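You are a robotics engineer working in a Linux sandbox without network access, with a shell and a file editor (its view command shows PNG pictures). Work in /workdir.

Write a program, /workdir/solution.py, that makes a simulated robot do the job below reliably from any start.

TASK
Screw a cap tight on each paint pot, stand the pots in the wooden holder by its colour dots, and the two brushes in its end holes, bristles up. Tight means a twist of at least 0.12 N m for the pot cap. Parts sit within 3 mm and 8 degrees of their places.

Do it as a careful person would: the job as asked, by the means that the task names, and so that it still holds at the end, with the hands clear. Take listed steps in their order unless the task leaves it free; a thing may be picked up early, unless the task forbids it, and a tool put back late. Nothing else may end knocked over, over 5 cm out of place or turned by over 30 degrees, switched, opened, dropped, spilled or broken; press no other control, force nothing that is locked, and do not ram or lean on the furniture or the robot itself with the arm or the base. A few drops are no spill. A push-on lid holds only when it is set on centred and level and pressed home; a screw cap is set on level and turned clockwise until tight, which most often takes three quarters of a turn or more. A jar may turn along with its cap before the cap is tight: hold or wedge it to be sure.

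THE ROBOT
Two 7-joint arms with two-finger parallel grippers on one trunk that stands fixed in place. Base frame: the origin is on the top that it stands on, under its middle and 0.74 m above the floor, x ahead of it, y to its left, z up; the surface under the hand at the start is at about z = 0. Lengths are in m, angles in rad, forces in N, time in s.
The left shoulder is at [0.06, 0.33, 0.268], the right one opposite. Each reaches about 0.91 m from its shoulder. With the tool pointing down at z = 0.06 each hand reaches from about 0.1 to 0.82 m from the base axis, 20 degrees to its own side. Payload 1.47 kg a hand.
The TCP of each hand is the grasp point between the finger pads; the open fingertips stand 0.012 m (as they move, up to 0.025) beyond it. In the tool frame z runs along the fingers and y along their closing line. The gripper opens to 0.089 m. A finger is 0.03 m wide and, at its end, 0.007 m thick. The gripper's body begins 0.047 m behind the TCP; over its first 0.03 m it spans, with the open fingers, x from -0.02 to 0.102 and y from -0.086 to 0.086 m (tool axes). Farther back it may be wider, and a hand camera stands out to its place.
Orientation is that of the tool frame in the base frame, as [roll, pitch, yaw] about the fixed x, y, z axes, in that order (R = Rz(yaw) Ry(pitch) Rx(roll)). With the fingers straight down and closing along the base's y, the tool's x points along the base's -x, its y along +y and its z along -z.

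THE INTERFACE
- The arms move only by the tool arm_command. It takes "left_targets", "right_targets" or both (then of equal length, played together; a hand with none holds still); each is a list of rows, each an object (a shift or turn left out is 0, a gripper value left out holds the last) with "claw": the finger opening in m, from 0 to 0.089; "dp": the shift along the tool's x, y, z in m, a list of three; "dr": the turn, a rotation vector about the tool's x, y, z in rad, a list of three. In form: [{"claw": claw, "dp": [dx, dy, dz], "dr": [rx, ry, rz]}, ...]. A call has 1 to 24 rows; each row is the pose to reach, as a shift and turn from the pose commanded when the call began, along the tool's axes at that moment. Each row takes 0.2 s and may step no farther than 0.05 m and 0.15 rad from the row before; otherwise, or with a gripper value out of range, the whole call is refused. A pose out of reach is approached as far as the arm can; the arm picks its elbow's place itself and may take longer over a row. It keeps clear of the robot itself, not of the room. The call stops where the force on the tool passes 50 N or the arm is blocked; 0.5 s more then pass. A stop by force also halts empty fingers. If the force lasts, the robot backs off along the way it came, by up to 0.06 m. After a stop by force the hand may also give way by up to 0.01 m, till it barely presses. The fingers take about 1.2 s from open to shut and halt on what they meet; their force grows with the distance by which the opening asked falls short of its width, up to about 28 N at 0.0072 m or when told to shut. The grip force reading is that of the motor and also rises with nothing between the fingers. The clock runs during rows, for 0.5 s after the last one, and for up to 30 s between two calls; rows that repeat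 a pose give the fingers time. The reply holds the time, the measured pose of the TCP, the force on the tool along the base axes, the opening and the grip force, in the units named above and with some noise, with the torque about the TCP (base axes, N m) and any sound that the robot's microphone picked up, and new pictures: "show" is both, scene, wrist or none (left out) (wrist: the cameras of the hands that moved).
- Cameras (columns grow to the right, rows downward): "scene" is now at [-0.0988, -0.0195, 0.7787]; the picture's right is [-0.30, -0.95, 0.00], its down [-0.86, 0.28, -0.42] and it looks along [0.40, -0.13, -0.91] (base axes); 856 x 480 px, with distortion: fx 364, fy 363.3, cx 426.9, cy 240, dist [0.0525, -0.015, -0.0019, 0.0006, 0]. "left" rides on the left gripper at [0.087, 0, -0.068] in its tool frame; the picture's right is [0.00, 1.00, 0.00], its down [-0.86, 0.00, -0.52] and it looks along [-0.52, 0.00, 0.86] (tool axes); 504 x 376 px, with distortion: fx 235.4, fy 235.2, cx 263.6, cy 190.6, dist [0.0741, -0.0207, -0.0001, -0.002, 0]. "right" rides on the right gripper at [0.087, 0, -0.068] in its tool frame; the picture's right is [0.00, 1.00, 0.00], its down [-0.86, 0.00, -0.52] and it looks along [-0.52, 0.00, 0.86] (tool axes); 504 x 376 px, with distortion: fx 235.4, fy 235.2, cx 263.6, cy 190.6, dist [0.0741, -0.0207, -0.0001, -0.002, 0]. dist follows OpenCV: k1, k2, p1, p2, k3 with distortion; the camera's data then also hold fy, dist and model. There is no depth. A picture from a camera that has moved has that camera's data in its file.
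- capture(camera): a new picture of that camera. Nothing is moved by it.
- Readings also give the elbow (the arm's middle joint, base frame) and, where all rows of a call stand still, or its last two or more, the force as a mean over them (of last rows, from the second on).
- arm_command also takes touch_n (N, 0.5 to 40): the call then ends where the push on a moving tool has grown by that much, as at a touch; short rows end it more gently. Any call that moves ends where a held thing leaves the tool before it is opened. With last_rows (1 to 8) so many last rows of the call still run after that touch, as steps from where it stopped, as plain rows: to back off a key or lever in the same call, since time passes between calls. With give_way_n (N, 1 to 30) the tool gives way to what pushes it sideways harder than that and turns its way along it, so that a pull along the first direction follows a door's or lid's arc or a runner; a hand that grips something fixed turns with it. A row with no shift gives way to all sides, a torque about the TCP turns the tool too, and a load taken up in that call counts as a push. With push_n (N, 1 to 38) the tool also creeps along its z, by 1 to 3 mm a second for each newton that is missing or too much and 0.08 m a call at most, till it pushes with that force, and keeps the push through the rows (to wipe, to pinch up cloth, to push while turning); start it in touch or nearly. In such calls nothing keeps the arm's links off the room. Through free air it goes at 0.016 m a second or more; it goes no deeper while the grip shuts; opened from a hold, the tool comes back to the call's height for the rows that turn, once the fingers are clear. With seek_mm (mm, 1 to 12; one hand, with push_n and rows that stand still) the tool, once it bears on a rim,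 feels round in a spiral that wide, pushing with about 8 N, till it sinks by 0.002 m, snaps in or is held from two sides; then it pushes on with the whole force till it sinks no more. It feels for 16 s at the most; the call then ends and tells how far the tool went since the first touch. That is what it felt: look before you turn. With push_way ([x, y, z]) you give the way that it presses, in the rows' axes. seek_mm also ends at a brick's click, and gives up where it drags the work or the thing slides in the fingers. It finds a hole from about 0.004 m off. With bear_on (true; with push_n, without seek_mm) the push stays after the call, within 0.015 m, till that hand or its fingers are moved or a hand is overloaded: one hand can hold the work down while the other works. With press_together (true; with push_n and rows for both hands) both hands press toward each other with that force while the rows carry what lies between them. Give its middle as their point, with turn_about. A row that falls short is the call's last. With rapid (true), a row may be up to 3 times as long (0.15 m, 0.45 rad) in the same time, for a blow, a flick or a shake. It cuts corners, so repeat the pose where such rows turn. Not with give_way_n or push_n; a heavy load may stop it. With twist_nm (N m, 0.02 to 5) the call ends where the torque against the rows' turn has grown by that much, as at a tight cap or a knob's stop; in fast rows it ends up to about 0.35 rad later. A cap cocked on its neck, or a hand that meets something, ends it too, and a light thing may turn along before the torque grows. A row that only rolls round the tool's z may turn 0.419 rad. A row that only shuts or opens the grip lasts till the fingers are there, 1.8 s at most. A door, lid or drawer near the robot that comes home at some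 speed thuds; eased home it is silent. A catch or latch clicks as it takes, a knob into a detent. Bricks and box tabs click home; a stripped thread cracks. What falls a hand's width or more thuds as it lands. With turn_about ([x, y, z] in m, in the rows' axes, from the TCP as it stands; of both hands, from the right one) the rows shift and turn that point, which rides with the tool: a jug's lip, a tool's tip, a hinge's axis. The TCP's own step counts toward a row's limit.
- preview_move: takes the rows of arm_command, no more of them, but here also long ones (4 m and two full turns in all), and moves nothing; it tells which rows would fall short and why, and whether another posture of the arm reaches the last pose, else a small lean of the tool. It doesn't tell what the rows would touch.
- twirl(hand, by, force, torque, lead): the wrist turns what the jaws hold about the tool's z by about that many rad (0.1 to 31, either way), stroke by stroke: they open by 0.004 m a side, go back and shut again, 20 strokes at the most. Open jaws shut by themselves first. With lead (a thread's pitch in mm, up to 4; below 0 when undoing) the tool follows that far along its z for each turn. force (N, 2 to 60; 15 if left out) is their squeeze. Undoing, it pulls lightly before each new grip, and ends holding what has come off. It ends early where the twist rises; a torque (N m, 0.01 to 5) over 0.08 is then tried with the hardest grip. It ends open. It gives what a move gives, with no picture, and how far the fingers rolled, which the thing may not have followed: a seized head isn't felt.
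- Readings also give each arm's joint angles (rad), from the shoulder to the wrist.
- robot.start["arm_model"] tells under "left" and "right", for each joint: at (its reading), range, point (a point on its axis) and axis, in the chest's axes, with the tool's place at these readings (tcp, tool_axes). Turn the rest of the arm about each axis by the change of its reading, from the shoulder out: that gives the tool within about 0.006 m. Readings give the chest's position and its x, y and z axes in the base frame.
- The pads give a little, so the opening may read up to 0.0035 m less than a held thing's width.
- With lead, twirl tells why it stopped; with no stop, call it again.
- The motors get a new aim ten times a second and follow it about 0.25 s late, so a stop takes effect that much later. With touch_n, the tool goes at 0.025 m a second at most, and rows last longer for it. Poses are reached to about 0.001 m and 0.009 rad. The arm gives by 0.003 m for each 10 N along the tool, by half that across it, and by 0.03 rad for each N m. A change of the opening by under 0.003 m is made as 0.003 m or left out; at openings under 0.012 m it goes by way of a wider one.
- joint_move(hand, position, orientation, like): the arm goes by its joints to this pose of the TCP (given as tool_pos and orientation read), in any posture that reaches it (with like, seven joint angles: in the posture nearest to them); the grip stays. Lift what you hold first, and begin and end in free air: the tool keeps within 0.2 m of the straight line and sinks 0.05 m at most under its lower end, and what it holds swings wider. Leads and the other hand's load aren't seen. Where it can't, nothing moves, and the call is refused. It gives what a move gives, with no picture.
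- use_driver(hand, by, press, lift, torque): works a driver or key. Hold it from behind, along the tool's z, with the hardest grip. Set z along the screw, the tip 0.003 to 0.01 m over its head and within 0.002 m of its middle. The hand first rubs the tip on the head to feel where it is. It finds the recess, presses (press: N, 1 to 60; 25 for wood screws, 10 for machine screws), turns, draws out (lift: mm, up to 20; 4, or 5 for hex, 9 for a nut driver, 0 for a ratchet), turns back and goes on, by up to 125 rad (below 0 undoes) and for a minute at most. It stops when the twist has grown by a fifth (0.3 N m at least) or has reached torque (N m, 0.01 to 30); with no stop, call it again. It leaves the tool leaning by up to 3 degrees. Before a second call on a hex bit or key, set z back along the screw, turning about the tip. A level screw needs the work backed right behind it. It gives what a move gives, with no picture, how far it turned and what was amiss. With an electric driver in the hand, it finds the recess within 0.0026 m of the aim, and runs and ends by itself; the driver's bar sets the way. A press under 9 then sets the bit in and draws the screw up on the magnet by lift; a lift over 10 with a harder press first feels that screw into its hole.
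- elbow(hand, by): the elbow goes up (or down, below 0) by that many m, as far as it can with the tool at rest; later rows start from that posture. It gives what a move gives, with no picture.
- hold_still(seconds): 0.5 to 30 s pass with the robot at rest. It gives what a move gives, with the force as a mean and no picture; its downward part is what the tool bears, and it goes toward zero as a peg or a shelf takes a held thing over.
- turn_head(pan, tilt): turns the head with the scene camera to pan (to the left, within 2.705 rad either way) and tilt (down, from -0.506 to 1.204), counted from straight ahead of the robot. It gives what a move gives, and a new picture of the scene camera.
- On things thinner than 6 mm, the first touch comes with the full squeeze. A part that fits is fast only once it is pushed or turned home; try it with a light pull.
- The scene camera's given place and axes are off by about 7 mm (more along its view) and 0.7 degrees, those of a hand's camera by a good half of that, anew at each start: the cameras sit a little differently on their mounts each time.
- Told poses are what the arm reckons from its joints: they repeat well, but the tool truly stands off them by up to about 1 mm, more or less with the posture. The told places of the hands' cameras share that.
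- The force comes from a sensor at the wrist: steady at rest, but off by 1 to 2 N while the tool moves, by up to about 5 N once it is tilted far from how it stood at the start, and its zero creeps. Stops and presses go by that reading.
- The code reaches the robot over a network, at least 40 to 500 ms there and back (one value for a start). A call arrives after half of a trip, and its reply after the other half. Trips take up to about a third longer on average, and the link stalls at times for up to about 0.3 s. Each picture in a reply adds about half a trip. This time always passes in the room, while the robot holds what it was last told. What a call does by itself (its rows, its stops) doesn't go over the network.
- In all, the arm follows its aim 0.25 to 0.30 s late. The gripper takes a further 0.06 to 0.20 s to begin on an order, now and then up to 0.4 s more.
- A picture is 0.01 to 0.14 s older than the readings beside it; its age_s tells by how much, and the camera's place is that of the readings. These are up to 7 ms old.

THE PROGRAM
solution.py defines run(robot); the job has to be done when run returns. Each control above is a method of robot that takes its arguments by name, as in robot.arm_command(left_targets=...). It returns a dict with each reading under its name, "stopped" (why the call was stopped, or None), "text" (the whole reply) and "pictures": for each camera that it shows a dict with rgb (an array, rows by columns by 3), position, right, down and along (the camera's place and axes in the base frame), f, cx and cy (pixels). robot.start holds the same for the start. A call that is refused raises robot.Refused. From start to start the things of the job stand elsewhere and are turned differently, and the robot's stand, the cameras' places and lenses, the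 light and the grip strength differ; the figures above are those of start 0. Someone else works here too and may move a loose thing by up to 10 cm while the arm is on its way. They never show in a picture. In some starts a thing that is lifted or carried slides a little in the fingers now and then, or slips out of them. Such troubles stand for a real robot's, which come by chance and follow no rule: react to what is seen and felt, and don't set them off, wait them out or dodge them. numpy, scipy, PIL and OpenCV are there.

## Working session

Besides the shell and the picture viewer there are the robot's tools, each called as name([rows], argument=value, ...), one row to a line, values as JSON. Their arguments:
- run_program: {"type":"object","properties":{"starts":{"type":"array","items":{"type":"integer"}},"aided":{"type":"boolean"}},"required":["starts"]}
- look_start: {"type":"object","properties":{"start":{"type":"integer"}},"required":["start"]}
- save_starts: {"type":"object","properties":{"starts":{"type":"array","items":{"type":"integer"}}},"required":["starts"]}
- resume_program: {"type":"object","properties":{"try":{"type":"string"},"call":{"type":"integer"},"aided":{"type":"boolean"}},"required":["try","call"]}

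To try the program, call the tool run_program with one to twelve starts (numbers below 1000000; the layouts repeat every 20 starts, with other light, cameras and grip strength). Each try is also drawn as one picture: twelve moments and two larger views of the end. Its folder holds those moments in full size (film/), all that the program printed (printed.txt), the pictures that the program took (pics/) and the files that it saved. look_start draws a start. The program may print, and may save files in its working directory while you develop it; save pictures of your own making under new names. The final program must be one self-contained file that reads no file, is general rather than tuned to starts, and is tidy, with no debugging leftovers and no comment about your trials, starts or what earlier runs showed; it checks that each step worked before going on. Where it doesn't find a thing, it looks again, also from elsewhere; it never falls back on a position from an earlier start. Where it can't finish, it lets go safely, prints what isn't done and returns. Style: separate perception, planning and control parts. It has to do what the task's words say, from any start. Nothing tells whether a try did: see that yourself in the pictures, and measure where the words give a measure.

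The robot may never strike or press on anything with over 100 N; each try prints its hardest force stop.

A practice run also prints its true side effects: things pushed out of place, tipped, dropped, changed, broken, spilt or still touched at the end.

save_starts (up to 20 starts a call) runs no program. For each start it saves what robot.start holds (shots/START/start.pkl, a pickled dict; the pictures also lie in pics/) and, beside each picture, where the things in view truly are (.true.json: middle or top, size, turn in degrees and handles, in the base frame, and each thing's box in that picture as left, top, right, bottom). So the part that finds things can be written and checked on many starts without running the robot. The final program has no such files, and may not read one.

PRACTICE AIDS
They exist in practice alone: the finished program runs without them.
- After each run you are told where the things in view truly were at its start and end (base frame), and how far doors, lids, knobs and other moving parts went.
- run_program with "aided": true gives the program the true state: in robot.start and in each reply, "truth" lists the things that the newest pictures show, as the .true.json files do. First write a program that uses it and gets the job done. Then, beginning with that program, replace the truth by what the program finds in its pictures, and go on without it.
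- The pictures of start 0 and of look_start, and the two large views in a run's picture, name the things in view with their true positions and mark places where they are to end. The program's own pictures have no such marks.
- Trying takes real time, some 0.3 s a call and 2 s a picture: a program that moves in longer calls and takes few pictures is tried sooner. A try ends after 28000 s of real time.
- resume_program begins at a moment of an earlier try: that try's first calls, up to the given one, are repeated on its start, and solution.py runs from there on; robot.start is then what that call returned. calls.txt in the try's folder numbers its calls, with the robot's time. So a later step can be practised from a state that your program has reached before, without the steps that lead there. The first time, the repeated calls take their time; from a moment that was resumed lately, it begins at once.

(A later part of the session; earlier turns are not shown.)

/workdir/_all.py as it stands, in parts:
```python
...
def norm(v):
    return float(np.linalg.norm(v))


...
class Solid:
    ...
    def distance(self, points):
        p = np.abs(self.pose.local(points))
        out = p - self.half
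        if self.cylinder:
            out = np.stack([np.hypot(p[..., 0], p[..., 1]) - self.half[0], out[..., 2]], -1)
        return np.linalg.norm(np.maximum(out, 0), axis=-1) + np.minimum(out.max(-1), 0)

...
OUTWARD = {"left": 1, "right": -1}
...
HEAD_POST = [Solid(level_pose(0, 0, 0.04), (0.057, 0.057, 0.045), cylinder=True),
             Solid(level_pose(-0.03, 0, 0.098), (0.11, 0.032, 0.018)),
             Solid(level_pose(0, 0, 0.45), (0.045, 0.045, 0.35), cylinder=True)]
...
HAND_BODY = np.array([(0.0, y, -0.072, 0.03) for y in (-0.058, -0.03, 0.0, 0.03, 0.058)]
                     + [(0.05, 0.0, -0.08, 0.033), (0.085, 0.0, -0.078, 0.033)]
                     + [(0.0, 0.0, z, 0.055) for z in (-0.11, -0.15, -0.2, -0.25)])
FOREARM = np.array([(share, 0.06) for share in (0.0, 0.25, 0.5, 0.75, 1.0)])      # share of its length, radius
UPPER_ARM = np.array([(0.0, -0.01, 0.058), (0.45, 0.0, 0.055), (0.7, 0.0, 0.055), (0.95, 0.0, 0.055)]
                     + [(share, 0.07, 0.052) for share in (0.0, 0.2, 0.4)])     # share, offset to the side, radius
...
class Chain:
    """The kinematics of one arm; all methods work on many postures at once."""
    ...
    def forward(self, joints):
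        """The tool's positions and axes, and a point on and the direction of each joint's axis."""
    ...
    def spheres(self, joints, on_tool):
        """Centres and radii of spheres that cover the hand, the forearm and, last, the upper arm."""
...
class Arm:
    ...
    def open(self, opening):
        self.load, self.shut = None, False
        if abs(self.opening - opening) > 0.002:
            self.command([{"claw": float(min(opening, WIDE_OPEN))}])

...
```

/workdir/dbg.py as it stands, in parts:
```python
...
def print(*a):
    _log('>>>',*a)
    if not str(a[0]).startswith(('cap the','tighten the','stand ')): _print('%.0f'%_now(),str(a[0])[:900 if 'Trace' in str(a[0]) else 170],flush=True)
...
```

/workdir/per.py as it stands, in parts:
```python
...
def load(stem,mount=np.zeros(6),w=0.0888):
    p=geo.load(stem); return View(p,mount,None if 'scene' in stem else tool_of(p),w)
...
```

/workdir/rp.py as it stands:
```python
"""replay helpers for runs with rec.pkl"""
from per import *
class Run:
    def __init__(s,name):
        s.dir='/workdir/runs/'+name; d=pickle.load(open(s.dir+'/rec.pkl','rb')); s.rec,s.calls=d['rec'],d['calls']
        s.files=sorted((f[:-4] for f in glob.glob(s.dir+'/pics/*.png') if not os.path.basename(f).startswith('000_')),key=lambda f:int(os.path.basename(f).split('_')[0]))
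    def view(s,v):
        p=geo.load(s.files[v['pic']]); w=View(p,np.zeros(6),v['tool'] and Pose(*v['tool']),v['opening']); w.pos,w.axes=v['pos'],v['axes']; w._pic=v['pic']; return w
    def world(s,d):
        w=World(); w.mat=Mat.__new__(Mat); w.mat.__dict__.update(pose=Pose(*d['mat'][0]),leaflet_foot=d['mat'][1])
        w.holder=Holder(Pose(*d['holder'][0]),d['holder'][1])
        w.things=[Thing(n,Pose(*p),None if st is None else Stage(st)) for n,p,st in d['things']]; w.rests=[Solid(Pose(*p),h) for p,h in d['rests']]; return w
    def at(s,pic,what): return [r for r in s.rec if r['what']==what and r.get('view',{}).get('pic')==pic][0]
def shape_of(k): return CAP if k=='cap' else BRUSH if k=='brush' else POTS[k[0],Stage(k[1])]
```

View /workdir/m.png

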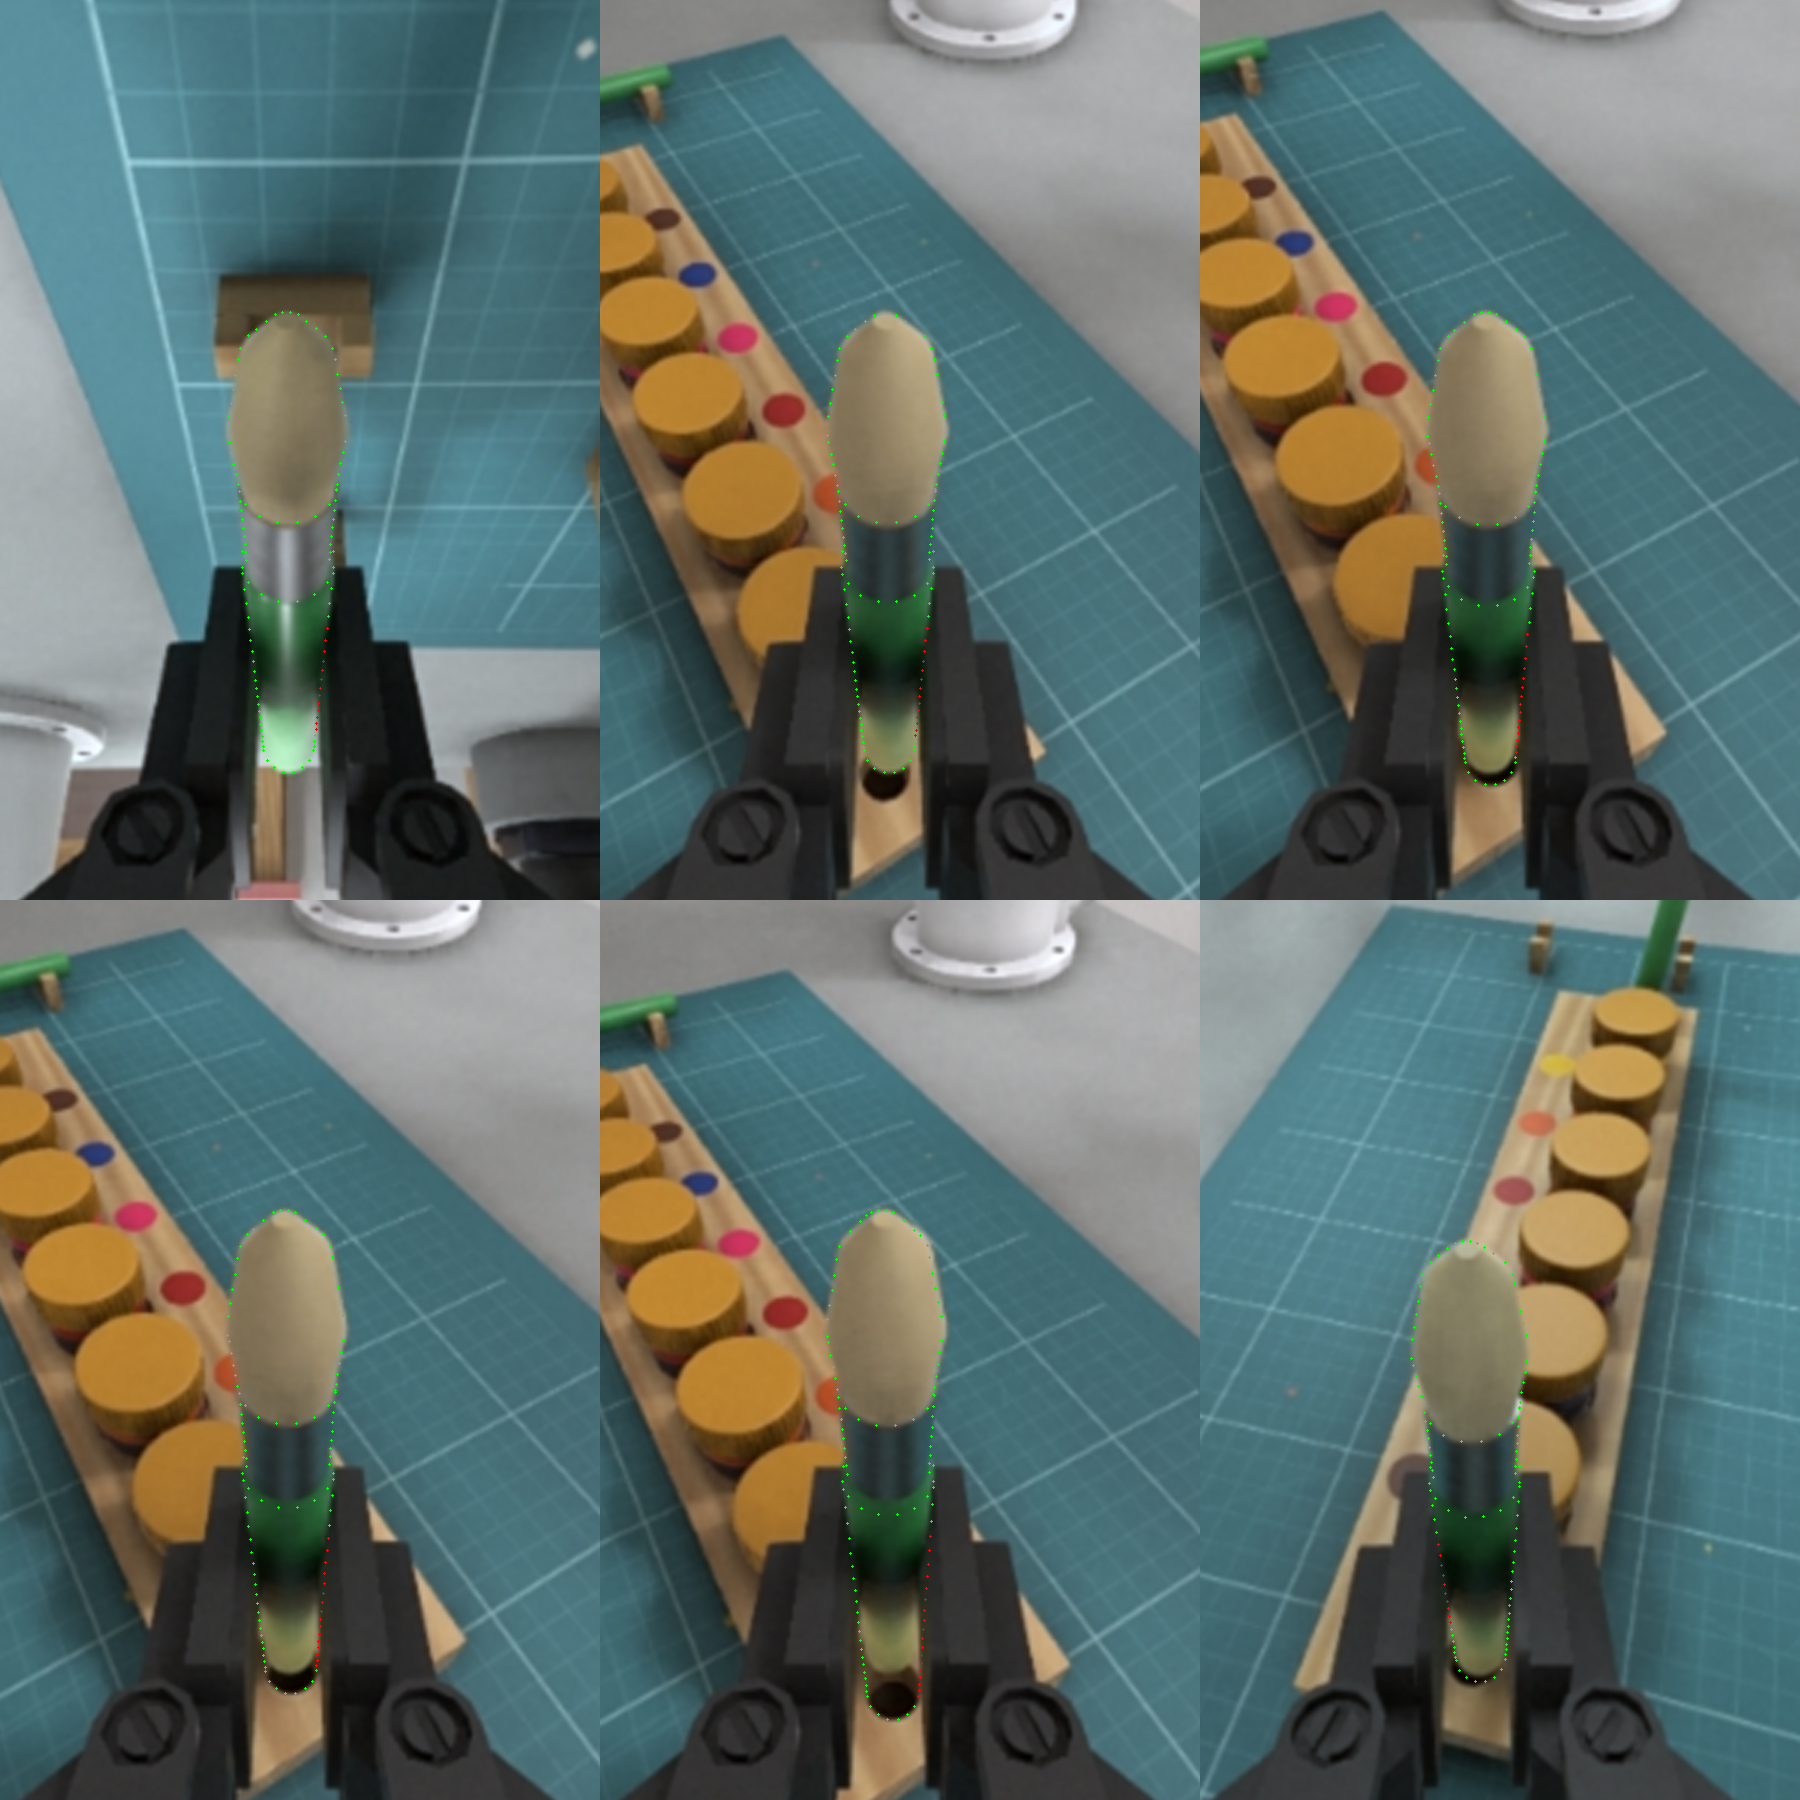

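```bash
cd /workdir/runs && awk '/stand a brush in the first/{f=1} f' 017_start0/log.txt | grep -v 'travel\|pot2' | head -50 | cut -c1-170; echo; awk '/stand a brush in the first/{f=1} f' 017_start22/log.txt | grep -v 'travel\|pot2' | head -50 | cut -c1-170
```

```text
1213.3 #751  >>> stand a brush in the first end hole
1224.4 #757  track: p137 brush [308.2 109.3  24.7] t90 err [ 0.2 -0.7 -0.3] tilt 90
1230.4 #760  clasp: left 0.0115 tool [308.9 109.9  41.3]
1231.7 #762  check_load: p138 grip [ 5.8 -0.7 14.8] z [ 52.   -0.  -24.1] brush [309.1 109.1  64.9] t90 err [ 0.1 -0.9 -0.1] tilt 90
1238.6 #766  check_load: p139 grip [ 5.7 -0.7 14.6] z [ 51.9   0.  -24.2] brush [312.9  22.3 125.5] t0 err [-0.1 -0.7  0.5] tilt 0
1238.6 #766  track: p139 holder [ 307.1 -126.9   33. ] -0.03
1240.3 #768  check_load: p140 grip [ 5.7 -0.8 14.6] z [ 51.9   0.1 -24.2] brush [313.6  19.8 108.8] t0 err [ 0.6 -1.2  0.8] tilt 0
1240.3 #768  track: p140 holder [ 307.1 -127.3   33. ] -0.05
1242.7 #770  lower: False off [ 0.1  0.1 21.4]
1242.7 #771  check_load: p141 grip [ 5.7 -0.8 14.6] z [ 51.9   0.1 -24.2] brush [313.7  19.8 107.8] t0 err [ 0.7 -1.2  0.8] tilt 1
1242.7 #771  track: p141 holder [ 307.2 -127.2   33. ] -0.06
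1245.2 #773  lower: False off [-0.1  0.3 22.3]
1245.2 #774  check_load: p142 grip [ 5.7 -0.8 14.7] z [ 52.    0.  -24.1] brush [313.8  19.8 108.9] t0 err [-0.2 -1.2  0.9] tilt 0
1245.2 #774  track: p142 holder [ 306.9 -128.3   33. ] -0.03
1247.7 #776  lower: False off [ 0.1 -0.8 21.8]
1247.7 #777  check_load: p143 grip [ 5.7 -0.8 14.7] z [ 52.    0.1 -24. ] brush [313.5  17.8 107.9] t0 err [ 0.5 -1.2  0.9] tilt 0
1247.7 #777  track: p143 holder [ 307.1 -127.9   33. ] -0.05
1258.8 #779  stop arm_command stopped in row 2 (left hand): it sank and bears again, or is held from two sides; the commanded pose is now the measured one
1258.8 #779  feel_in: True off [2.  3.5 0.5]
1261.3 #781  >>> stand a brush in the second end hole
1270.9 #786  track: p144 brush [ 306.5 -360.1   24.7] t90 err [-1.5 -0.1 -0.3] tilt 90
1276.9 #789  clasp: right 0.0115 tool [ 306.8 -358.6   40.7]
1278.2 #791  check_load: p145 grip [ 7.3  0.7 15.4] z [ 52.2  -0.1 -23.6] brush [ 305.5 -359.9   64. ] t91 err [-2.5 -0.9 -1. ] tilt 90
1286.3 #795  check_load: p146 grip [ 7.4  0.9 15.5] z [ 52.8  -0.1 -22.2] brush [ 313.9 -275.4  125.5] t2 err [-0.1  0.6 -0.5] tilt 0
1286.3 #795  track: p146 holder [ 306.6 -123.5   33. ] 0.11
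1288.0 #797  check_load: p147 grip [ 6.4  1.  14.6] z [ 53.4  -0.2 -20.6] brush [ 313.2 -271.9  106.6] t2 err [ 0.2  0.1 -1.4] tilt 2
1288.0 #797  track: p147 holder [ 306.7 -123.5   33. ] 0.12
1290.5 #799  lower: False off [ 0.1 -0.2 21.9]
1290.5 #800  UNSEEN
1290.5 #800  check_load: p148 grip [ 6.4  1.  14.6] z [ 53.4  -0.2 -20.6] brush [ 313.3 -271.1  106.9] t0 err [ 0.3 -0.1 -2.1] tilt 3
1290.5 #800  track: p148 holder [ 306.6 -123.6   33. ] 0.13
1292.9 #802  lower: False off [-0.1 -0.  21.7]
1292.9 #803  UNSEEN
1292.9 #803  check_load: p149 grip [ 6.4  1.  14.6] z [ 53.4  -0.2 -20.6] brush [ 313.1 -270.9  106.8] t0 err [ 0.1  0.1 -1.2] tilt 3
1292.9 #803  track: p149 holder [ 306.6 -123.5   33. ] 0.13
1295.4 #805  lower: False off [-0.2 -0.1 21.7]
1295.4 #806  UNSEEN
1295.4 #806  check_load: p150 grip [ 6.4  1.  14.6] z [ 53.4  -0.2 -20.6] brush [ 313.  -270.9  106.7] t0 err [-0.   0.1 -1.3] tilt 3
1295.4 #806  track: p150 holder [ 306.6 -123.5   33. ] 0.14
1309.8 #808  stop arm_command stopped in row 2 (right hand): it sank and bears again, or is held from two sides; the commanded pose is now the measured one
1309.8 #808  feel_in: True off [ 0.2 -5.1 -1.1]
1312.3 #810  survey 
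1340.8 #830    take_stock: holder [ 306.7 -125.2   33. ] -0.5
         brush [ 312.4 -276.4   85.3] t2 err [-0.6 -3.4 -0.7] tilt 0
         brush [310.2  45.4  79.2] t0 err [-3.8 22.4 -6.8] tilt 0
1340.8 #830  >>> stand a brush in the first end hole
1340.8 #830  set_aside 
1340.8 #830  >>> setback while trying to stand a brush in the first end hole: there is no way to move the brush
1340.8 #830  recover 
1340.8 #830    withdraw 

 977.1 #639  >>> stand a brush in the first end hole
 988.0 #645  track: p108 brush [356.9 209.2  24.7] t90 err [-1.1 -0.8 -0.3] tilt 90
 994.1 #648  clasp: left 0.0116 tool [357.1 209.9  40.3]
 995.3 #650  check_load: p109 grip [ 7.2 -0.1 15. ] z [ 52.2   0.  -23.6] brush [355.4 209.1  64.2] t91 err [-2.6  0.1 -0.8] tilt 90
1001.8 #654  check_load: p110 grip [ 8.2  0.1 13.4] z [ 51.9   0.1 -24.2] brush [363.3 123.3 126.5] t1 err [-1.7 -0.7  1.5] tilt 1
1001.8 #654  track: p110 holder [355.  -27.3  33. ] 0.38
1003.4 #656  check_load: p111 grip [ 8.2  0.1 13.4] z [ 52.    0.1 -24.1] brush [359.3 121.  107.6] t0 err [-1.7 -1.   0.6] tilt 0
1003.4 #656  track: p111 holder [355.  -27.1  33. ] 0.34
1005.8 #658  lower: False off [ 0.5 -0.5 21.8]
1005.8 #659  check_load: p112 grip [ 8.2  0.1 13.5] z [ 52.    0.1 -24.1] brush [360.8 120.  106.8] t0 err [-1.2 -1.   0.8] tilt 0
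1005.8 #659  track: p112 holder [355.1 -26.8  33. ] 0.35
1008.1 #661  lower: False off [ 0.1  0.8 21.6]
1008.1 #662  check_load: p113 grip [ 7.7  0.2 12.9] z [ 52.4  -0.1 -23.2] brush [360.6 122.7 106.6] t1 err [-1.4  0.7  0.6] tilt 0
1008.1 #662  track: p113 holder [354.6 -27.5  33. ] 0.49
1009.1 #664  check_load: p114 grip [ 8.2  0.1 13.4] z [ 52.    0.1 -24. ] brush [358.7 119.3 107.7] t1 err [-1.3 -0.7  0.7] tilt 1
1009.1 #664  track: p114 holder [354.6 -27.9  33. ] 0.51
1011.4 #666  lower: False off [ 0.3 -0.6 21.9]
1011.4 #667  check_load: p115 grip [ 8.2  0.1 13.5] z [ 52.   0. -24.] brush [359.5 119.  107. ] t0 err [-1.5 -1.   1. ] tilt 0
1011.4 #667  track: p115 holder [354.4 -27.1  33. ] 0.47
1017.1 #669  stop arm_command stopped in row 2 (left hand): it sank and bears again, or is held from two sides; the commanded pose is now the measured one
1017.1 #669  feel_in: True off [0.7 1.4 1.7]
1019.5 #671  >>> stand a brush in the second end hole
1029.4 #676  track: p116 brush [ 358.5 -260.2   24.7] t90 err [ 0.5 -0.2 -0.3] tilt 90
1035.2 #679  clasp: right 0.0116 tool [ 358.6 -261.    40.9]
1036.4 #681  check_load: p117 grip [ 6.1  0.5 15.2] z [ 52.    0.1 -24.1] brush [ 358.7 -260.8   64.8] t90 err [-0.3  0.2 -0.2] tilt 90
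1042.8 #685  check_load: p118 grip [ 6.   0.6 15.1] z [ 52.   -0.1 -24. ] brush [ 362.8 -174.   125.9] t0 err [ 0.8  1.  -0.1] tilt 0
1042.8 #685  track: p118 holder [356.4 -25.5  33. ] 0.61
1044.4 #687  check_load: p119 grip [ 5.5  0.6 14.6] z [ 52.3  -0.1 -23.3] brush [ 365.8 -174.1  107.9] t1 err [ 0.8 -0.1 -0.1] tilt 0
1044.4 #687  track: p119 holder [356.5 -25.2  33. ] 0.58
1046.8 #689  lower: False off [-0.2  0.1 22.1]
1046.8 #690  check_load: p120 grip [ 5.   0.7 14.1] z [ 52.7  -0.1 -22.4] brush [ 365.1 -173.3  107.4] t1 err [ 1.1 -0.3 -0.6] tilt 1
1046.8 #690  track: p120 holder [356.3 -25.4  33. ] 0.57
1049.2 #692  lower: False off [ 0.2  0.2 21.6]
1049.2 #693  check_load: p121 grip [ 4.6  0.6 13.7] z [ 53.   -0.  -21.7] brush [ 365.2 -173.3  107.1] t1 err [ 1.2 -0.3 -0.9] tilt 2
1049.2 #693  track: p121 holder [356.4 -25.2  33. ] 0.57
1051.6 #695  lower: False off [-0.4  0.5 22. ]
1051.6 #696  check_load: p122 grip [ 3.8  0.5 13. ] z [ 53.5  -0.1 -20.4] brush [ 365.1 -173.   107.8] t1 err [ 2.1 -2.  -1.2] tilt 3
1051.6 #696  track: p122 holder [356.5 -24.9  33. ] 0.58
1065.5 #698  stop arm_command stopped in row 2 (right hand): it sank and bears again, or is held from two sides; the commanded pose is now the measured one
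1065.5 #698  feel_in: True off [-0.9 -5.1 -1.2]
1067.9 #700  survey 
1095.3 #720    take_stock: holder [354.5 -25.4  33. ] 0.6
         brush [ 362.1 -173.    87.2] t1 err [ 0.1 -1.   1.2] tilt 0
         brush [360.3 122.6  85.5] t1 err [-0.7 -0.4 -0.5] tilt 0
1095.3 #720  recover 
1095.3 #720    withdraw 
1095.3 #720    withdraw 
1111.9 #721  >>> all done
1111.9 #721  cpu 116.9
```

```bash
cd /workdir/runs && grep -n -B22 -A6 'setback while trying to cap the red' 017_start0/log.txt | cut -c1-330
```

```text
107- 311.9 #195    track: p35 orange pot1 [406.9  46.   31.9] t2 err [ 0.9 -2.1 -2.2] tilt 0 capz 19
108- 316.5 #198    clasp: left 0.0340 tool [407.4  45.7  66. ]
109- 325.8 #203    travel l [407.1  45.3  66.4] az30 tilt0 c1.35 o42 q[0.7 0.2 0.  2.3 0.  0.6 1.2]
110- 331.8 #207    track: p36 orange pot2 [407.3  43.   32.2] t0 err [ 0.3 -1.  -0. ] tilt 0 capz 18
111- 336.4 #210    clasp: left 0.0340 tool [407.3  42.6  64.8]
112- 344.6 #215  check_load: p37 grip [-0.3 -0.7 31.8] z [  0.6   0.1 -57.3] orange pot2 [407.2  42.8  72.1] t1 err [ 0.2 -0.2  0.9] tilt 0 capz 18
113- 344.6 #215  travel l [270.  50. 215.] az-90 tilt0 c1.15 o42 q[ 0.9 -0.4  0.   2.5  0.   1.1 -0.6]
114- 349.4 #217  travel r [270.7 -69.  191.3] az-90 tilt80 c2.38 o60 q[ 0.2 -0.4  0.   3.   1.6  1.3  0.5]
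115- 352.1 #219  check_load: p38 grip [-0.3 -0.8 31.8] z [ -0.1   0.  -57.3] orange pot2 [270.8  48.8 183.1] t0 err [ 0.8 -1.2 -0.1] tilt 0 capz 18
116- 357.8 #222  clasp: right 0.0316 tool [270.8  36.9 171.6]
117- 361.8 #225  tighten: 1/4 18/19 20/25 53/58
118- 364.7 #227  travel r [ 340.1 -570.   250. ] az0 tilt0 c0.00 o88 q[-0.7 -0.4  0.   2.3 -0.   1.2 -0.7]
119- 367.6 #228  travel l [406.4  43.   66. ] az-120 tilt0 c0.10 o46 q[ 0.7  0.2  0.   2.3 -0.   0.6 -1.4]
120- 369.5 #230  check_load: p39 grip [-0.4 -0.7 31.7] z [  0.6   0.2 -57.3] orange pot2 [407.5  42.5  56.4] t0 err [ 0.5 -0.5  0.2] tilt 0 capz 18
121- 372.0 #231  lower: True off [-0.5  0.3  0.4]
122- 374.5 #233  >>> cap the red pot
123- 374.5 #233  travel l [ 177.5 -283.8   38.2] az45 tilt15 c3.17 o52 q[1.3 0.7 0.  1.7 0.4 0.7 1.8]
124- 383.3 #238  track: p40 cap [ 179.1 -283.1   15.5] t0 err [ 0.1 -1.1 -0.5] tilt 0
125- 389.0 #241  clasp: left 0.0343 tool [ 177.4 -284.5   38.8]
126- 390.2 #243  check_load: p41 grip [ 7.9 -0.7 21.5] z [-15.    0.1 -55.3] cap [ 179.8 -283.8   55.2] t0 err [-0.2 -1.8  0.2] tilt 0
127- 390.2 #243  travel l [ 396.1 -314.8   75.8] az90 tilt15 c1.20 o46 q[1.1 0.9 0.  1.2 0.2 0.8 2.5]
128- 391.6 #244    TEXT time: 391.6 | left_tool_pos: [0.185, -0.2781, 0.1159] | left_orientation: [3.14, 0.265, 0.787] | left_wrist_force: [-0.2, 0.0, 0.1] | left_moment: [0.0, -0.01, 0.03] | left_grip_width: 0.0343 | left_finger_force: 27.8 | left_joint angles: [1.276, 0.531, 0.033, 1.693, 0.297, 0.805, 1.897] | left_elbow: [0.
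129: 391.6 #244  >>> setback while trying to cap the red pot: the left arm did not get there: out of reach
130- 391.6 #244  recover 
131- 391.6 #244    withdraw 
132- 391.6 #244    unload 
133- 391.6 #244      travel l [ 178.2 -284.9   40.4] az45 tilt15 c0.66 o46 q[1.3 0.7 0.  1.7 0.4 0.7 1.8]
134- 392.6 #245        TEXT time: 392.6 | left_tool_pos: [0.1849, -0.2779, 0.1157] | left_orientation: [3.14, 0.265, 0.787] | left_wrist_force: [-0.2, 0.1, 0.0] | left_moment: [-0.01, 0.0, 0.03] | left_grip_width: 0.0343 | left_finger_force: 28.2 | left_joint angles: [1.276, 0.531, 0.033, 1.695, 0.297, 0.803, 1.897] | left_elbow
135- 392.6 #245      travel l [201.6  53.2  40.4] az-15 tilt15 c0.38 o46 q[1.  0.  0.  2.6 0.3 0.7 0.5]
```

```bash
cd /workdir/runs && sed -n '128,175p' 017_start0/log.txt | grep -v 'pot[012] \[.*err' | cut -c1-200 | head -30; grep -n 'reach' 017_start0/calls.txt | cut -c1-600 | head; cd ..; cat > t_1.py <<'EOF'
from rp import *
R=Run('017_start0')
for i in range(240,250):
    c,p,r=R.calls[i]
    if 'left_tool_pos' in r: print(i,c,np.array(r['left_tool_pos'])*1e3,r['left_joint angles'],r['left_elbow'],r['right_joint angles'],r['right_elbow'],r['stopped'] and r['stopped'][:60])
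print(R.calls[243][2].keys())
EOF
python3 t_1.py; sed -n '244,247p' runs/017_start0/calls.txt | cut -c1-900
```

```text
 391.6 #244    TEXT time: 391.6 | left_tool_pos: [0.185, -0.2781, 0.1159] | left_orientation: [3.14, 0.265, 0.787] | left_wrist_force: [-0.2, 0.0, 0.1] | left_moment: [0.0, -0.01, 0.03] | left_grip_wi
 391.6 #244  >>> setback while trying to cap the red pot: the left arm did not get there: out of reach
 391.6 #244  recover 
 391.6 #244    withdraw 
 391.6 #244    unload 
 391.6 #244      travel l [ 178.2 -284.9   40.4] az45 tilt15 c0.66 o46 q[1.3 0.7 0.  1.7 0.4 0.7 1.8]
 392.6 #245        TEXT time: 392.6 | left_tool_pos: [0.1849, -0.2779, 0.1157] | left_orientation: [3.14, 0.265, 0.787] | left_wrist_force: [-0.2, 0.1, 0.0] | left_moment: [-0.01, 0.0, 0.03] | left_gr
 392.6 #245      travel l [201.6  53.2  40.4] az-15 tilt15 c0.38 o46 q[1.  0.  0.  2.6 0.3 0.7 0.5]
 393.8 #246        TEXT time: 393.8 | left_tool_pos: [0.1849, -0.2779, 0.1157] | left_orientation: [3.14, 0.265, 0.787] | left_wrist_force: [-0.1, 0.1, 0.1] | left_moment: [-0.01, 0.0, 0.03] | left_gr
 393.8 #246      travel l [223.6 -98.7  40.4] az75 tilt15 c0.40 o46 q[1.2 0.2 0.  2.4 0.6 0.3 2. ]
 394.8 #247        TEXT time: 394.8 | left_tool_pos: [0.1849, -0.278, 0.1157] | left_orientation: [3.14, 0.265, 0.787] | left_wrist_force: [-0.1, 0.1, 0.1] | left_moment: [-0.02, 0.0, 0.02] | left_gri
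 394.8 #247      travel l [435.  101.2  40.4] az105 tilt15 c0.41 o46 q[0.5 0.2 0.  2.5 0.6 0.3 1.8]
 395.9 #248        TEXT time: 395.9 | left_tool_pos: [0.1849, -0.278, 0.1157] | left_orientation: [3.14, 0.265, 0.787] | left_wrist_force: [-0.3, 0.0, 0.1] | left_moment: [0.01, -0.02, 0.03] | left_gr
 395.9 #248      travel l [ 213.4 -168.7   40.4] az75 tilt15 c0.45 o46 q[1.3 0.4 0.  2.2 0.4 0.3 2.2]
 396.9 #249        TEXT time: 396.9 | left_tool_pos: [0.1849, -0.278, 0.1157] | left_orientation: [3.14, 0.265, 0.787] | left_wrist_force: [-0.2, 0.1, 0.0] | left_moment: [-0.01, -0.01, 0.02] | left_g
 401.2 #250    withdraw 
 407.6 #253      travel l [340.1 390.  250. ] az0 tilt0 c0.00 o88 q[-0.2 -0.7  0.   2.6  0.   1.3 -0.2]
 411.8 #255  survey 
 411.8 #256    travel l [307.4   4.3 210. ] az52 tilt0 c0.12 o88 q[ 0.9 -0.2  0.   2.3  0.   1.   1.8]
 415.1 #258    travel l [ 267.4 -125.7  210. ] az-17 tilt0 c0.07 o88 q[1.1 0.1 0.  2.  0.  1.1 0.8]
 417.3 #260    travel l [307.4  -5.7 210. ] az-92 tilt0 c0.07 o88 q[ 0.9 -0.2  0.   2.3  0.   1.  -0.7]
 420.0 #262    travel l [ 327.4 -135.7  210. ] az-166 tilt0 c0.11 o88 q[ 1.   0.2  0.   1.8  0.   1.1 -1.9]
 422.4 #264    travel l [340.1 390.  250. ] az0 tilt0 c0.00 o88 q[-0.2 -0.7  0.   2.6  0.   1.3 -0.2]
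 425.2 #265    travel r [ 307.4 -255.7  210. ] az-52 tilt0 c0.14 o88 q[ 0.3 -0.8  0.   2.7 -0.   1.2  1.2]
 428.2 #267    travel r [ 267.4 -125.7  210. ] az17 tilt0 c0.05 o88 q[ 0.8 -0.6  0.   2.6 -0.   1.1  0.5]
 431.1 #269    travel r [ 307.4 -245.7  210. ] az92 tilt0 c0.09 o88 q[ 0.3 -0.7  0.   2.7 -0.   1.2 -1.3]
 434.0 #271    travel r [ 327.4 -115.7  210. ] az166 tilt0 c0.06 o88 q[ 0.7 -0.4  0.   2.5 -0.   1.1 -2.2]
 436.1 #273    take_stock: holder [ 307.5 -125.5   33. ] -0.3
         brush [308.7 109.6  24.7] t90 err [ 0.7 -0.4 -0.3] tilt 90
         brush [ 307.5 -360.3   24.7] t90 err [-0.5 -0.3 -0.3] tilt 90
240 arm_command [ 177.4 -284.5   38.8] [1.285, 0.675, 0.051, 1.7, 0.325, 0.653, 1.862] [0.1211, 0.114, 0.464] [-0.67, -0.356, -0.035, 2.334, -0.01, 1.161, -0.7] [0.0171, -0.2982, 0.5611] None
241 arm_command [ 177.6 -284.6   78.3] [1.288, 0.606, 0.04, 1.691, 0.307, 0.73, 1.89] [0.116, 0.128, 0.479] [-0.67, -0.356, -0.035, 2.334, -0.01, 1.161, -0.7] [0.0171, -0.2989, 0.5609] None
243 arm_command [ 185.  -278.1  115.9] [1.276, 0.531, 0.033, 1.693, 0.297, 0.805, 1.897] [0.1151, 0.1438, 0.4942] [-0.67, -0.356, -0.035, 2.334, -0.01, 1.161, -0.7] [0.0171, -0.2989, 0.5609] None
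244 arm_command [ 184.9 -277.9  115.7] [1.276, 0.531, 0.033, 1.695, 0.297, 0.803, 1.897] [0.1151, 0.1438, 0.4942] [-0.67, -0.356, -0.035, 2.334, -0.01, 1.161, -0.7] [0.0171, -0.2981, 0.5609] None
245 arm_command [ 184.9 -277.9  115.7] [1.276, 0.531, 0.033, 1.695, 0.297, 0.803, 1.897] [0.1151, 0.1438, 0.4942] [-0.67, -0.356, -0.035, 2.334, -0.01, 1.161, -0.7] [0.0173, -0.299, 0.5608] None
246 arm_command [ 184.9 -278.   115.7] [1.276, 0.531, 0.033, 1.695, 0.297, 0.803, 1.897] [0.1151, 0.1438, 0.4942] [-0.67, -0.356, -0.035, 2.334, -0.01, 1.161, -0.7] [0.0173, -0.299, 0.5608] None
247 arm_command [ 184.9 -278.   115.7] [1.276, 0.531, 0.033, 1.695, 0.297, 0.803, 1.897] [0.1151, 0.1438, 0.4942] [-0.67, -0.356, -0.035, 2.334, -0.01, 1.161, -0.7] [0.0173, -0.299, 0.5608] None
248 arm_command [ 184.9 -278.   115.7] [1.276, 0.531, 0.033, 1.695, 0.297, 0.803, 1.897] [0.1151, 0.1438, 0.4942] [-0.67, -0.356, -0.035, 2.334, -0.01, 1.161, -0.7] [0.0169, -0.2981, 0.5611] None
249 arm_command [ 184.7 -278.3   38.7] [1.265, 0.665, 0.056, 1.719, 0.325, 0.648, 1.847] [0.1241, 0.1169, 0.4659] [-0.67, -0.356, -0.035, 2.334, -0.01, 1.161, -0.7] [0.0169, -0.2991, 0.561] stopped in row 18 (left hand): the force on the tool changed
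dict_keys(['stopped', 'time', 'left_tool_pos', 'left_orientation', 'left_wrist_force', 'left_moment', 'left_grip_width', 'left_finger_force', 'left_joint angles', 'left_elbow', 'left hand out of reach, approached as far as the arm can', 'right_tool_pos', 'right_orientation', 'right_wrist_force', 'right_moment', 'right_grip_width', 'right_finger_force', 'right_joint angles', 'right_elbow', "left joints allow a turn about the tool's z of", 'chest position', 'chest axes', 'head pan, tilt'])
244 391.6 s arm_command
245 392.6 s arm_command
246 393.8 s arm_command
247 394.8 s arm_command
```

View /workdir/runs/017_start0/film.png

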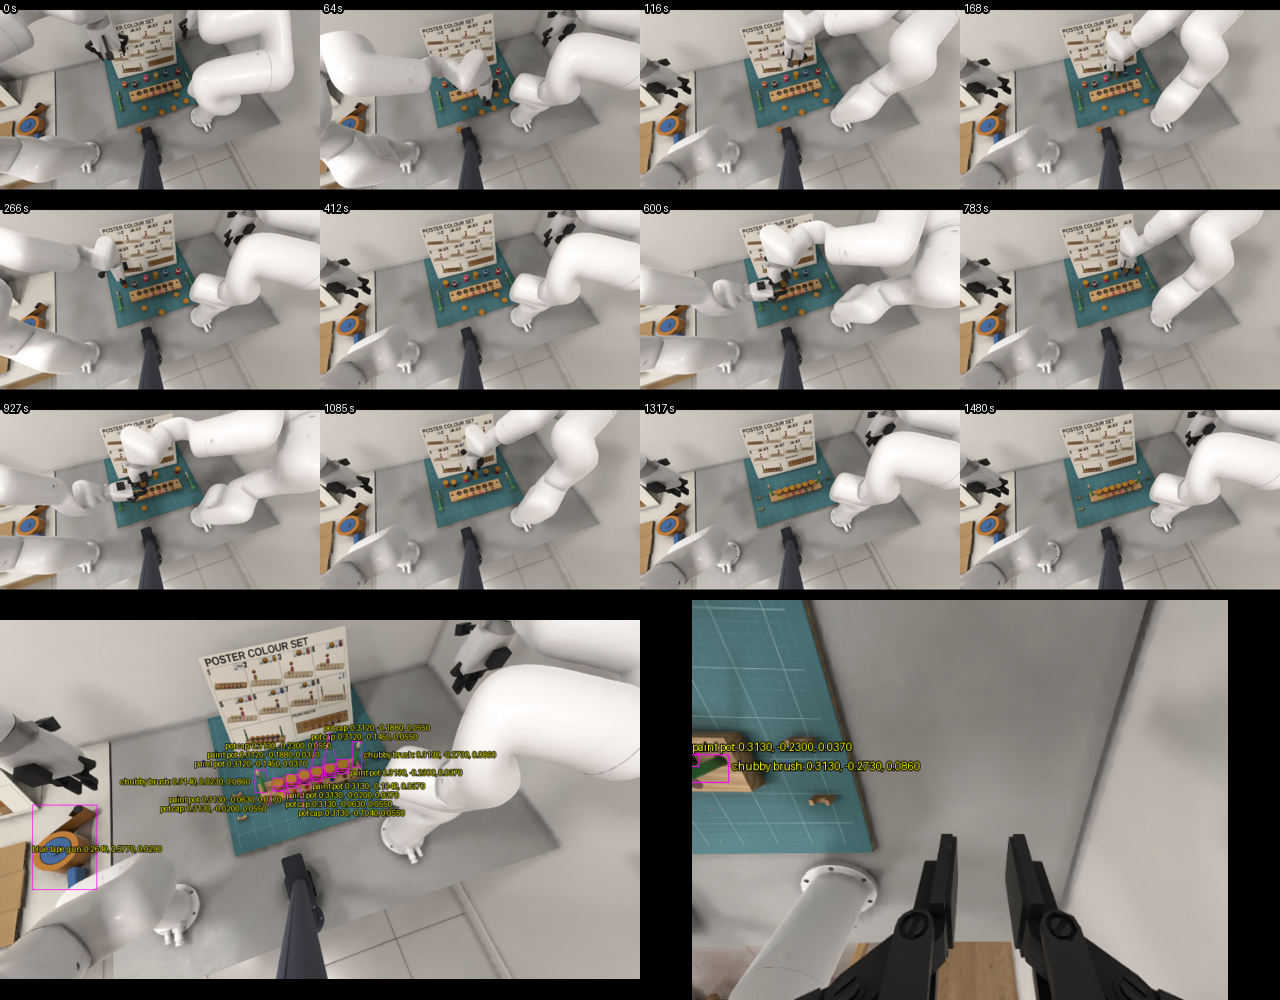

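```bash
cd /workdir && cat > t_1.py <<'EOF'
from rp import *
R=Run('017_start0')
st=pickle.load(open('shots/0/start.pkl','rb'))
ch={s:Chain(st,s) for s in OUTWARD}
for i in (240,241,243):
    r=R.calls[i][2]
    ql,qr=np.array([r['left_joint angles']]),np.array([r['right_joint angles']])
    (a,),ra=ch['left'].spheres(ql,HAND_BODY); (b,),rb=ch['right'].spheres(qr,HAND_BODY)
    D=np.linalg.norm(a[:,None]-b,axis=-1)-ra[:,None]-rb
    k=np.unravel_index(D.argmin(),D.shape)
    print(i,'other',D.min()*1e3,k,a[k[0]]*1e3,b[k[1]]*1e3,'col',[(s.distance(a)-ra).min()*1e3 for s in ch['right'].column],'post',[((s.distance(a)-ra).min()*1e3,(s.distance(a)-ra).argmin()) for s in HEAD_POST])
print(len(HAND_BODY),len(FOREARM),len(UPPER_ARM))
print(ch['left'].pivots*1e3); print(ch['left'].forward(ql)[2]*1e3); print(ch['right'].forward(qr)[2]*1e3)
print([ (k,v) for k,v in R.calls[243][2].items() if 'reach' in k or 'allow' in k])
EOF
python3 t_1.py; grep -rh -i 'refused\|itself' runs/*/log.txt runs/*/printed.txt | cut -c1-260 | sort | uniq | head
```

```text
240 other 12.757502610841403 (np.int64(9), np.int64(20)) [ 214.29 -247.03  231.93] [ 103.57 -275.14  267.9 ] col [np.float64(81.55539313372478), np.float64(41.617514824364314)] post [(np.float64(188.67486750549622), np.int64(0)), (np.float64(172.62133639642124), np.int64(12)), (np.float64(38.56533563795987), np.int64(14))]
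241 other 6.8388145734108035 (np.int64(8), np.int64(20)) [ 206.27 -256.57  222.43] [ 103.57 -275.14  267.9 ] col [np.float64(114.5073364022851), np.float64(42.72119501818119)] post [(np.float64(196.9021177286324), np.int64(0)), (np.float64(182.7970630542965), np.int64(0)), (np.float64(39.795167315758924), np.int64(14))]
243 other 5.519332731274251 (np.int64(8), np.int64(20)) [ 212.97 -249.88  260.54] [ 103.57 -275.14  267.9 ] col [np.float64(152.80707092056122), np.float64(51.62559637392649)] post [(np.float64(208.51932648958714), np.int64(0)), (np.float64(187.9132738510244), np.int64(0)), (np.float64(45.82811107614478), np.int64(14))]
11 5 7
[[ 60.1 330.  267.9]
 [ 60.1 330.  267.9]
 [ 25.  354.5 557.8]
 [ 64.4 320.6 565.4]
 [331.2  92.4 559.9]
 [331.2  92.4 559.9]
 [389.2  43.2 462.9]]
[[[  60.1   330.    267.9 ]
  [  60.1   330.    267.9 ]
  [ 103.24  188.01  520.59]
  [ 114.7   144.2   493.97]
  [ 196.29 -164.31  347.5 ]
  [ 196.29 -164.31  347.5 ]
  [ 212.89 -249.88  260.34]]]
[[[  60.1  -330.    267.9 ]
  [  60.1  -330.    267.9 ]
  [ -19.9  -266.58  542.56]
  [  17.45 -298.58  560.87]
  [ 281.37 -521.14  496.35]
  [ 281.37 -521.14  496.35]
  [ 339.88 -569.9   399.56]]]
[('left hand out of reach, approached as far as the arm can', 'row 2 (row 2: the arm would meet the other arm; short by 0.028 m and 0.0 rad)'), ("left joints allow a turn about the tool's z of", [0.0, -0.698])]
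1001.5 #609  >>> setback while trying to stand a brush in the first end hole: joint_move was refused: it found no way there; nothing moved
1002 setback while trying to stand a brush in the first end hole: joint_move was refused: it found no way there; nothing moved
['Refused', 'start']
```

```bash
cd /workdir/runs && for k in "017_start0 blue" "017_start9 orange" "017_start9 red"; do set -- $k; echo == $k; grep -B9 -A24 "the $2 pot is not where" $1/log.txt | grep -v "travel.* 210\. \|travel.* 250\. \|withdraw\|brush\|         cap" | awk -v c=$2 '!/^         [a-z]/ || $1==c' | cut -c1-170; done
```

```text
== 017_start0 blue
 783.0 #480    clasp: right 0.0340 tool [ 411.1 -228.9   68.5]
 793.1 #485    travel r [ 411.2 -228.4   68.6] az70 tilt0 c1.13 o42 q[ 0.3 -0.   0.   2.6  0.   0.6 -0.9]
 798.1 #489    track: p82 blue pot1 [ 410.4 -228.4   33.2] t1 err [-0.6 -0.5 -0.9] tilt 0 capz 21
 798.1 #489    travel r [ 410.5 -229.    67.8] az140 tilt0 c1.12 o42 q[ 0.3 -0.   0.   2.6  0.   0.6 -2.2]
 802.9 #493    track: p83 blue pot1 [ 410.1 -227.6   34.1] t0 err [-0.9  0.4 -0. ] tilt 0 capz 21
 807.4 #496    clasp: right 0.0340 tool [ 410.7 -226.9   69.2]
 816.7 #501    travel r [ 410.1 -227.6   68.6] az70 tilt0 c1.13 o42 q[ 0.3 -0.   0.   2.6  0.   0.6 -0.9]
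 821.7 #505    track: p84 blue pot2 [ 410.1 -227.8   32.2] t0 err [ 0.1 -0.8 -0. ] tilt 0 capz 19
 821.7 #505    travel r [ 410.1 -227.8   64.7] az140 tilt0 c1.13 o42 q[ 0.3 -0.   0.   2.6  0.   0.6 -2.2]
 826.8 #509  >>> setback while trying to tighten the blue pot: the blue pot is not where it was
 826.8 #509  recover 
 833.0 #512  survey 
 856.5 #530    take_stock: holder [ 307.4 -125.7   33. ] -0.2
         blue pot1 [ 410.2 -227.4   32.6] t2 err [ 0.3 -0.4 -1.5] tilt 0 capz 19
== 017_start9 orange
 200.7 #127    track: p26 orange pot1 [480.8 125.5  34.1] t0 err [-0.2  0.5 -0. ] tilt 0 capz 22
 204.8 #130    clasp: left 0.0341 tool [481.  125.1  68.6]
 212.4 #134    travel l [480.8 125.5  68.6] az-30 tilt0 c1.62 o42 q[ 0.5  0.2  0.   2.2 -0.   0.7 -0.1]
 217.8 #138    track: p27 orange pot1 [479.9 125.2  34.1] t0 err [-1.1  0.2 -0.1] tilt 0 capz 21
 221.8 #141    clasp: left 0.0341 tool [479.2 125.4  68.5]
 229.0 #145    travel l [479.9 125.2  68.6] az-30 tilt0 c1.61 o42 q[ 0.5  0.2  0.   2.2 -0.   0.7 -0.1]
 234.4 #149    track: p28 orange pot1 [476.  126.3  31.3] t0 err [-2.   1.2 -2.9] tilt 0 capz 20
 238.7 #152    clasp: left 0.0341 tool [475.3 126.2  65.5]
 246.8 #156    travel l [475.9 126.1  65.8] az-30 tilt0 c1.60 o42 q[ 0.5  0.2  0.   2.3 -0.   0.6 -0.1]
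 252.4 #160  >>> setback while trying to tighten the orange pot: the orange pot is not where it was
 252.4 #160  recover 
 255.3 #161      travel l [340. 390. 250.] az0 tilt0 c0.00 o88 q[-0.2 -0.7  0.   2.6 -0.   1.3 -0.2]
 257.8 #163  survey 
 257.8 #164    travel l [357.  55. 210.] az52 tilt0 c0.11 o88 q[ 0.7 -0.2  0.   2.3 -0.   1.   1.6]
 260.8 #166    travel l [317. -75. 210.] az-17 tilt0 c0.06 o88 q[ 1.   0.1  0.   2.  -0.   1.1  0.7]
 262.8 #168    travel l [357.  45. 210.] az-92 tilt0 c0.07 o88 q[ 0.8 -0.2  0.   2.3 -0.   1.  -0.8]
 265.4 #170    travel l [377. -85. 210.] az-166 tilt0 c0.09 o88 q[ 0.9  0.2  0.   1.9 -0.   1.1 -2. ]
 267.6 #172    travel l [340. 390. 250.] az0 tilt0 c0.00 o88 q[-0.2 -0.7  0.   2.6 -0.   1.3 -0.2]
 270.6 #173    travel r [ 357. -205.  210.] az-52 tilt0 c0.10 o88 q[ 0.4 -0.5  0.   2.6 -0.   1.1  1.3]
 273.6 #175    travel r [317. -75. 210.] az17 tilt0 c0.05 o88 q[ 0.8 -0.3  0.   2.4 -0.   1.   0.5]
 275.4 #177    travel r [ 357. -195.  210.] az92 tilt0 c0.07 o88 q[ 0.4 -0.5  0.   2.5 -0.   1.1 -1.2]
 278.1 #179    travel r [377. -65. 210.] az166 tilt0 c0.06 o88 q[ 0.7 -0.2  0.   2.3 -0.   1.  -2.2]
 280.2 #181    take_stock: holder [356.9 -74.5  33. ] 0.1
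         orange pot2 [473.3 126.4  32.2] t0 err [ 0.3  1.4 -0. ] tilt 0 capz 19
== 017_start9 red
 383.2 #234  track: p45 red pot0 [ 458.3 -230.3   31. ] t0 err [-0.7  0.7 -0. ] tilt 0
 384.8 #236  check_load: p46 grip [-6.4  0.9 21.2] z [ 11.8   0.1 -56.1] cap [ 459.  -230.1   64.8] t3 err [-1.  -0.1  0.8] tilt 0
 384.8 #236  track: p46 red pot0 [ 458.3 -230.2   30.9] t0 err [-0.7  0.8 -0.1] tilt 0
 387.1 #238  lower: False off [-0.1  0.9 10.5]
 387.1 #239  SLID [0.1 0.  0.6] 34 deg
 387.1 #239  check_load: p47 grip [-6.3  0.9 21.8] z [ 41.3   0.1 -39.7] cap [ 458.5 -228.5   62.7] t34 err [-0.5  0.5  0.7] tilt 2
 387.1 #239  track: p47 red pot0 [ 458.2 -229.    30.9] t0 err [-0.8  1.  -0.1] tilt 0
 387.1 #239  travel l [ 459.2 -217.7   72.5] az-90 tilt46 c1.35 o46 q[ 0.9  0.7  0.   1.7  1.4  0.5 -2. ]
 389.8 #241  check_load: p48 grip [-6.3  0.8 21.8] z [ 41.3   0.1 -39.7] cap [ 458.7 -228.5   81.1] t0 err [-0.3  0.5  0.1] tilt 32
 389.8 #241  >>> setback while trying to cap the red pot: the red pot is not where it was
 389.8 #241  recover 
 389.8 #241    unload 
 389.8 #241      travel l [ 226.9 -232.8   37.1] az-120 tilt46 c1.24 o46 q[ 1.1  0.6  0.   2.   1.5  0.6 -2.3]
 393.2 #243      check_load: p49 grip [-6.2  0.8 21.9] z [ 41.3   0.1 -39.7] cap [ 220.1 -240.9   40.6] t0 err [-0.9  0.1  0.6] tilt 32
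 396.6 #245      lower: False off [-0.1 -0.4  8.6]
 396.6 #246      check_load: p50 grip [-6.3  0.8 21.8] z [ 41.3   0.1 -39.7] cap [ 220.8 -242.1   23.9] t0 err [-0.2 -0.1  0.9] tilt 31
 398.6 #248      lower: False off [ 0.  -0.4  8.6]
 398.6 #249      check_load: p51 grip [-6.5  0.9 21.5] z [ 41.3   0.1 -39.7] cap [ 221.  -241.7   23.9] t0 err [-1.   0.3  0.9] tilt 28
 400.4 #251      lower: False off [0.1 0.1 7.9]
 400.4 #251      travel l [272.8 -60.4  37.1] az-150 tilt46 c1.29 o46 q[ 0.7  0.5  0.   2.1  0.9  1.1 -2.5]
 403.2 #253      check_load: p52 grip [-6.6  0.8 21.5] z [ 41.3   0.1 -39.7] cap [262.4 -63.9  39. ] t0 err [-0.6  1.1  1. ] tilt 28
 406.0 #255      lower: False off [-0.2 -0.6  7.7]
 406.0 #256      SLID [ 1.7  0.1 -1.6] 0 deg
 406.0 #256      check_load: p53 grip [-4.8  0.9 19.9] z [ 41.4   0.1 -39.6] cap [262.4 -65.7  25.7] t0 err [-0.6  0.3  2.7] tilt 24
 407.9 #258      lower: False off [-0.5 -0.6  9.4]
 407.9 #259      check_load: p54 grip [-4.9  0.9 19.8] z [ 41.4   0.1 -39.6] cap [262.6 -65.4  24.8] t0 err [-0.4  0.6  2.8] tilt 24
 409.8 #261      lower: False off [-0.2 -0.4  9.4]
 417.0 #265      travel l [340. 390. 250.] az0 tilt0 c0.00 o88 q[-0.2 -0.7  0.   2.6 -0.   1.3 -0.2]
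 421.1 #267  survey 
```

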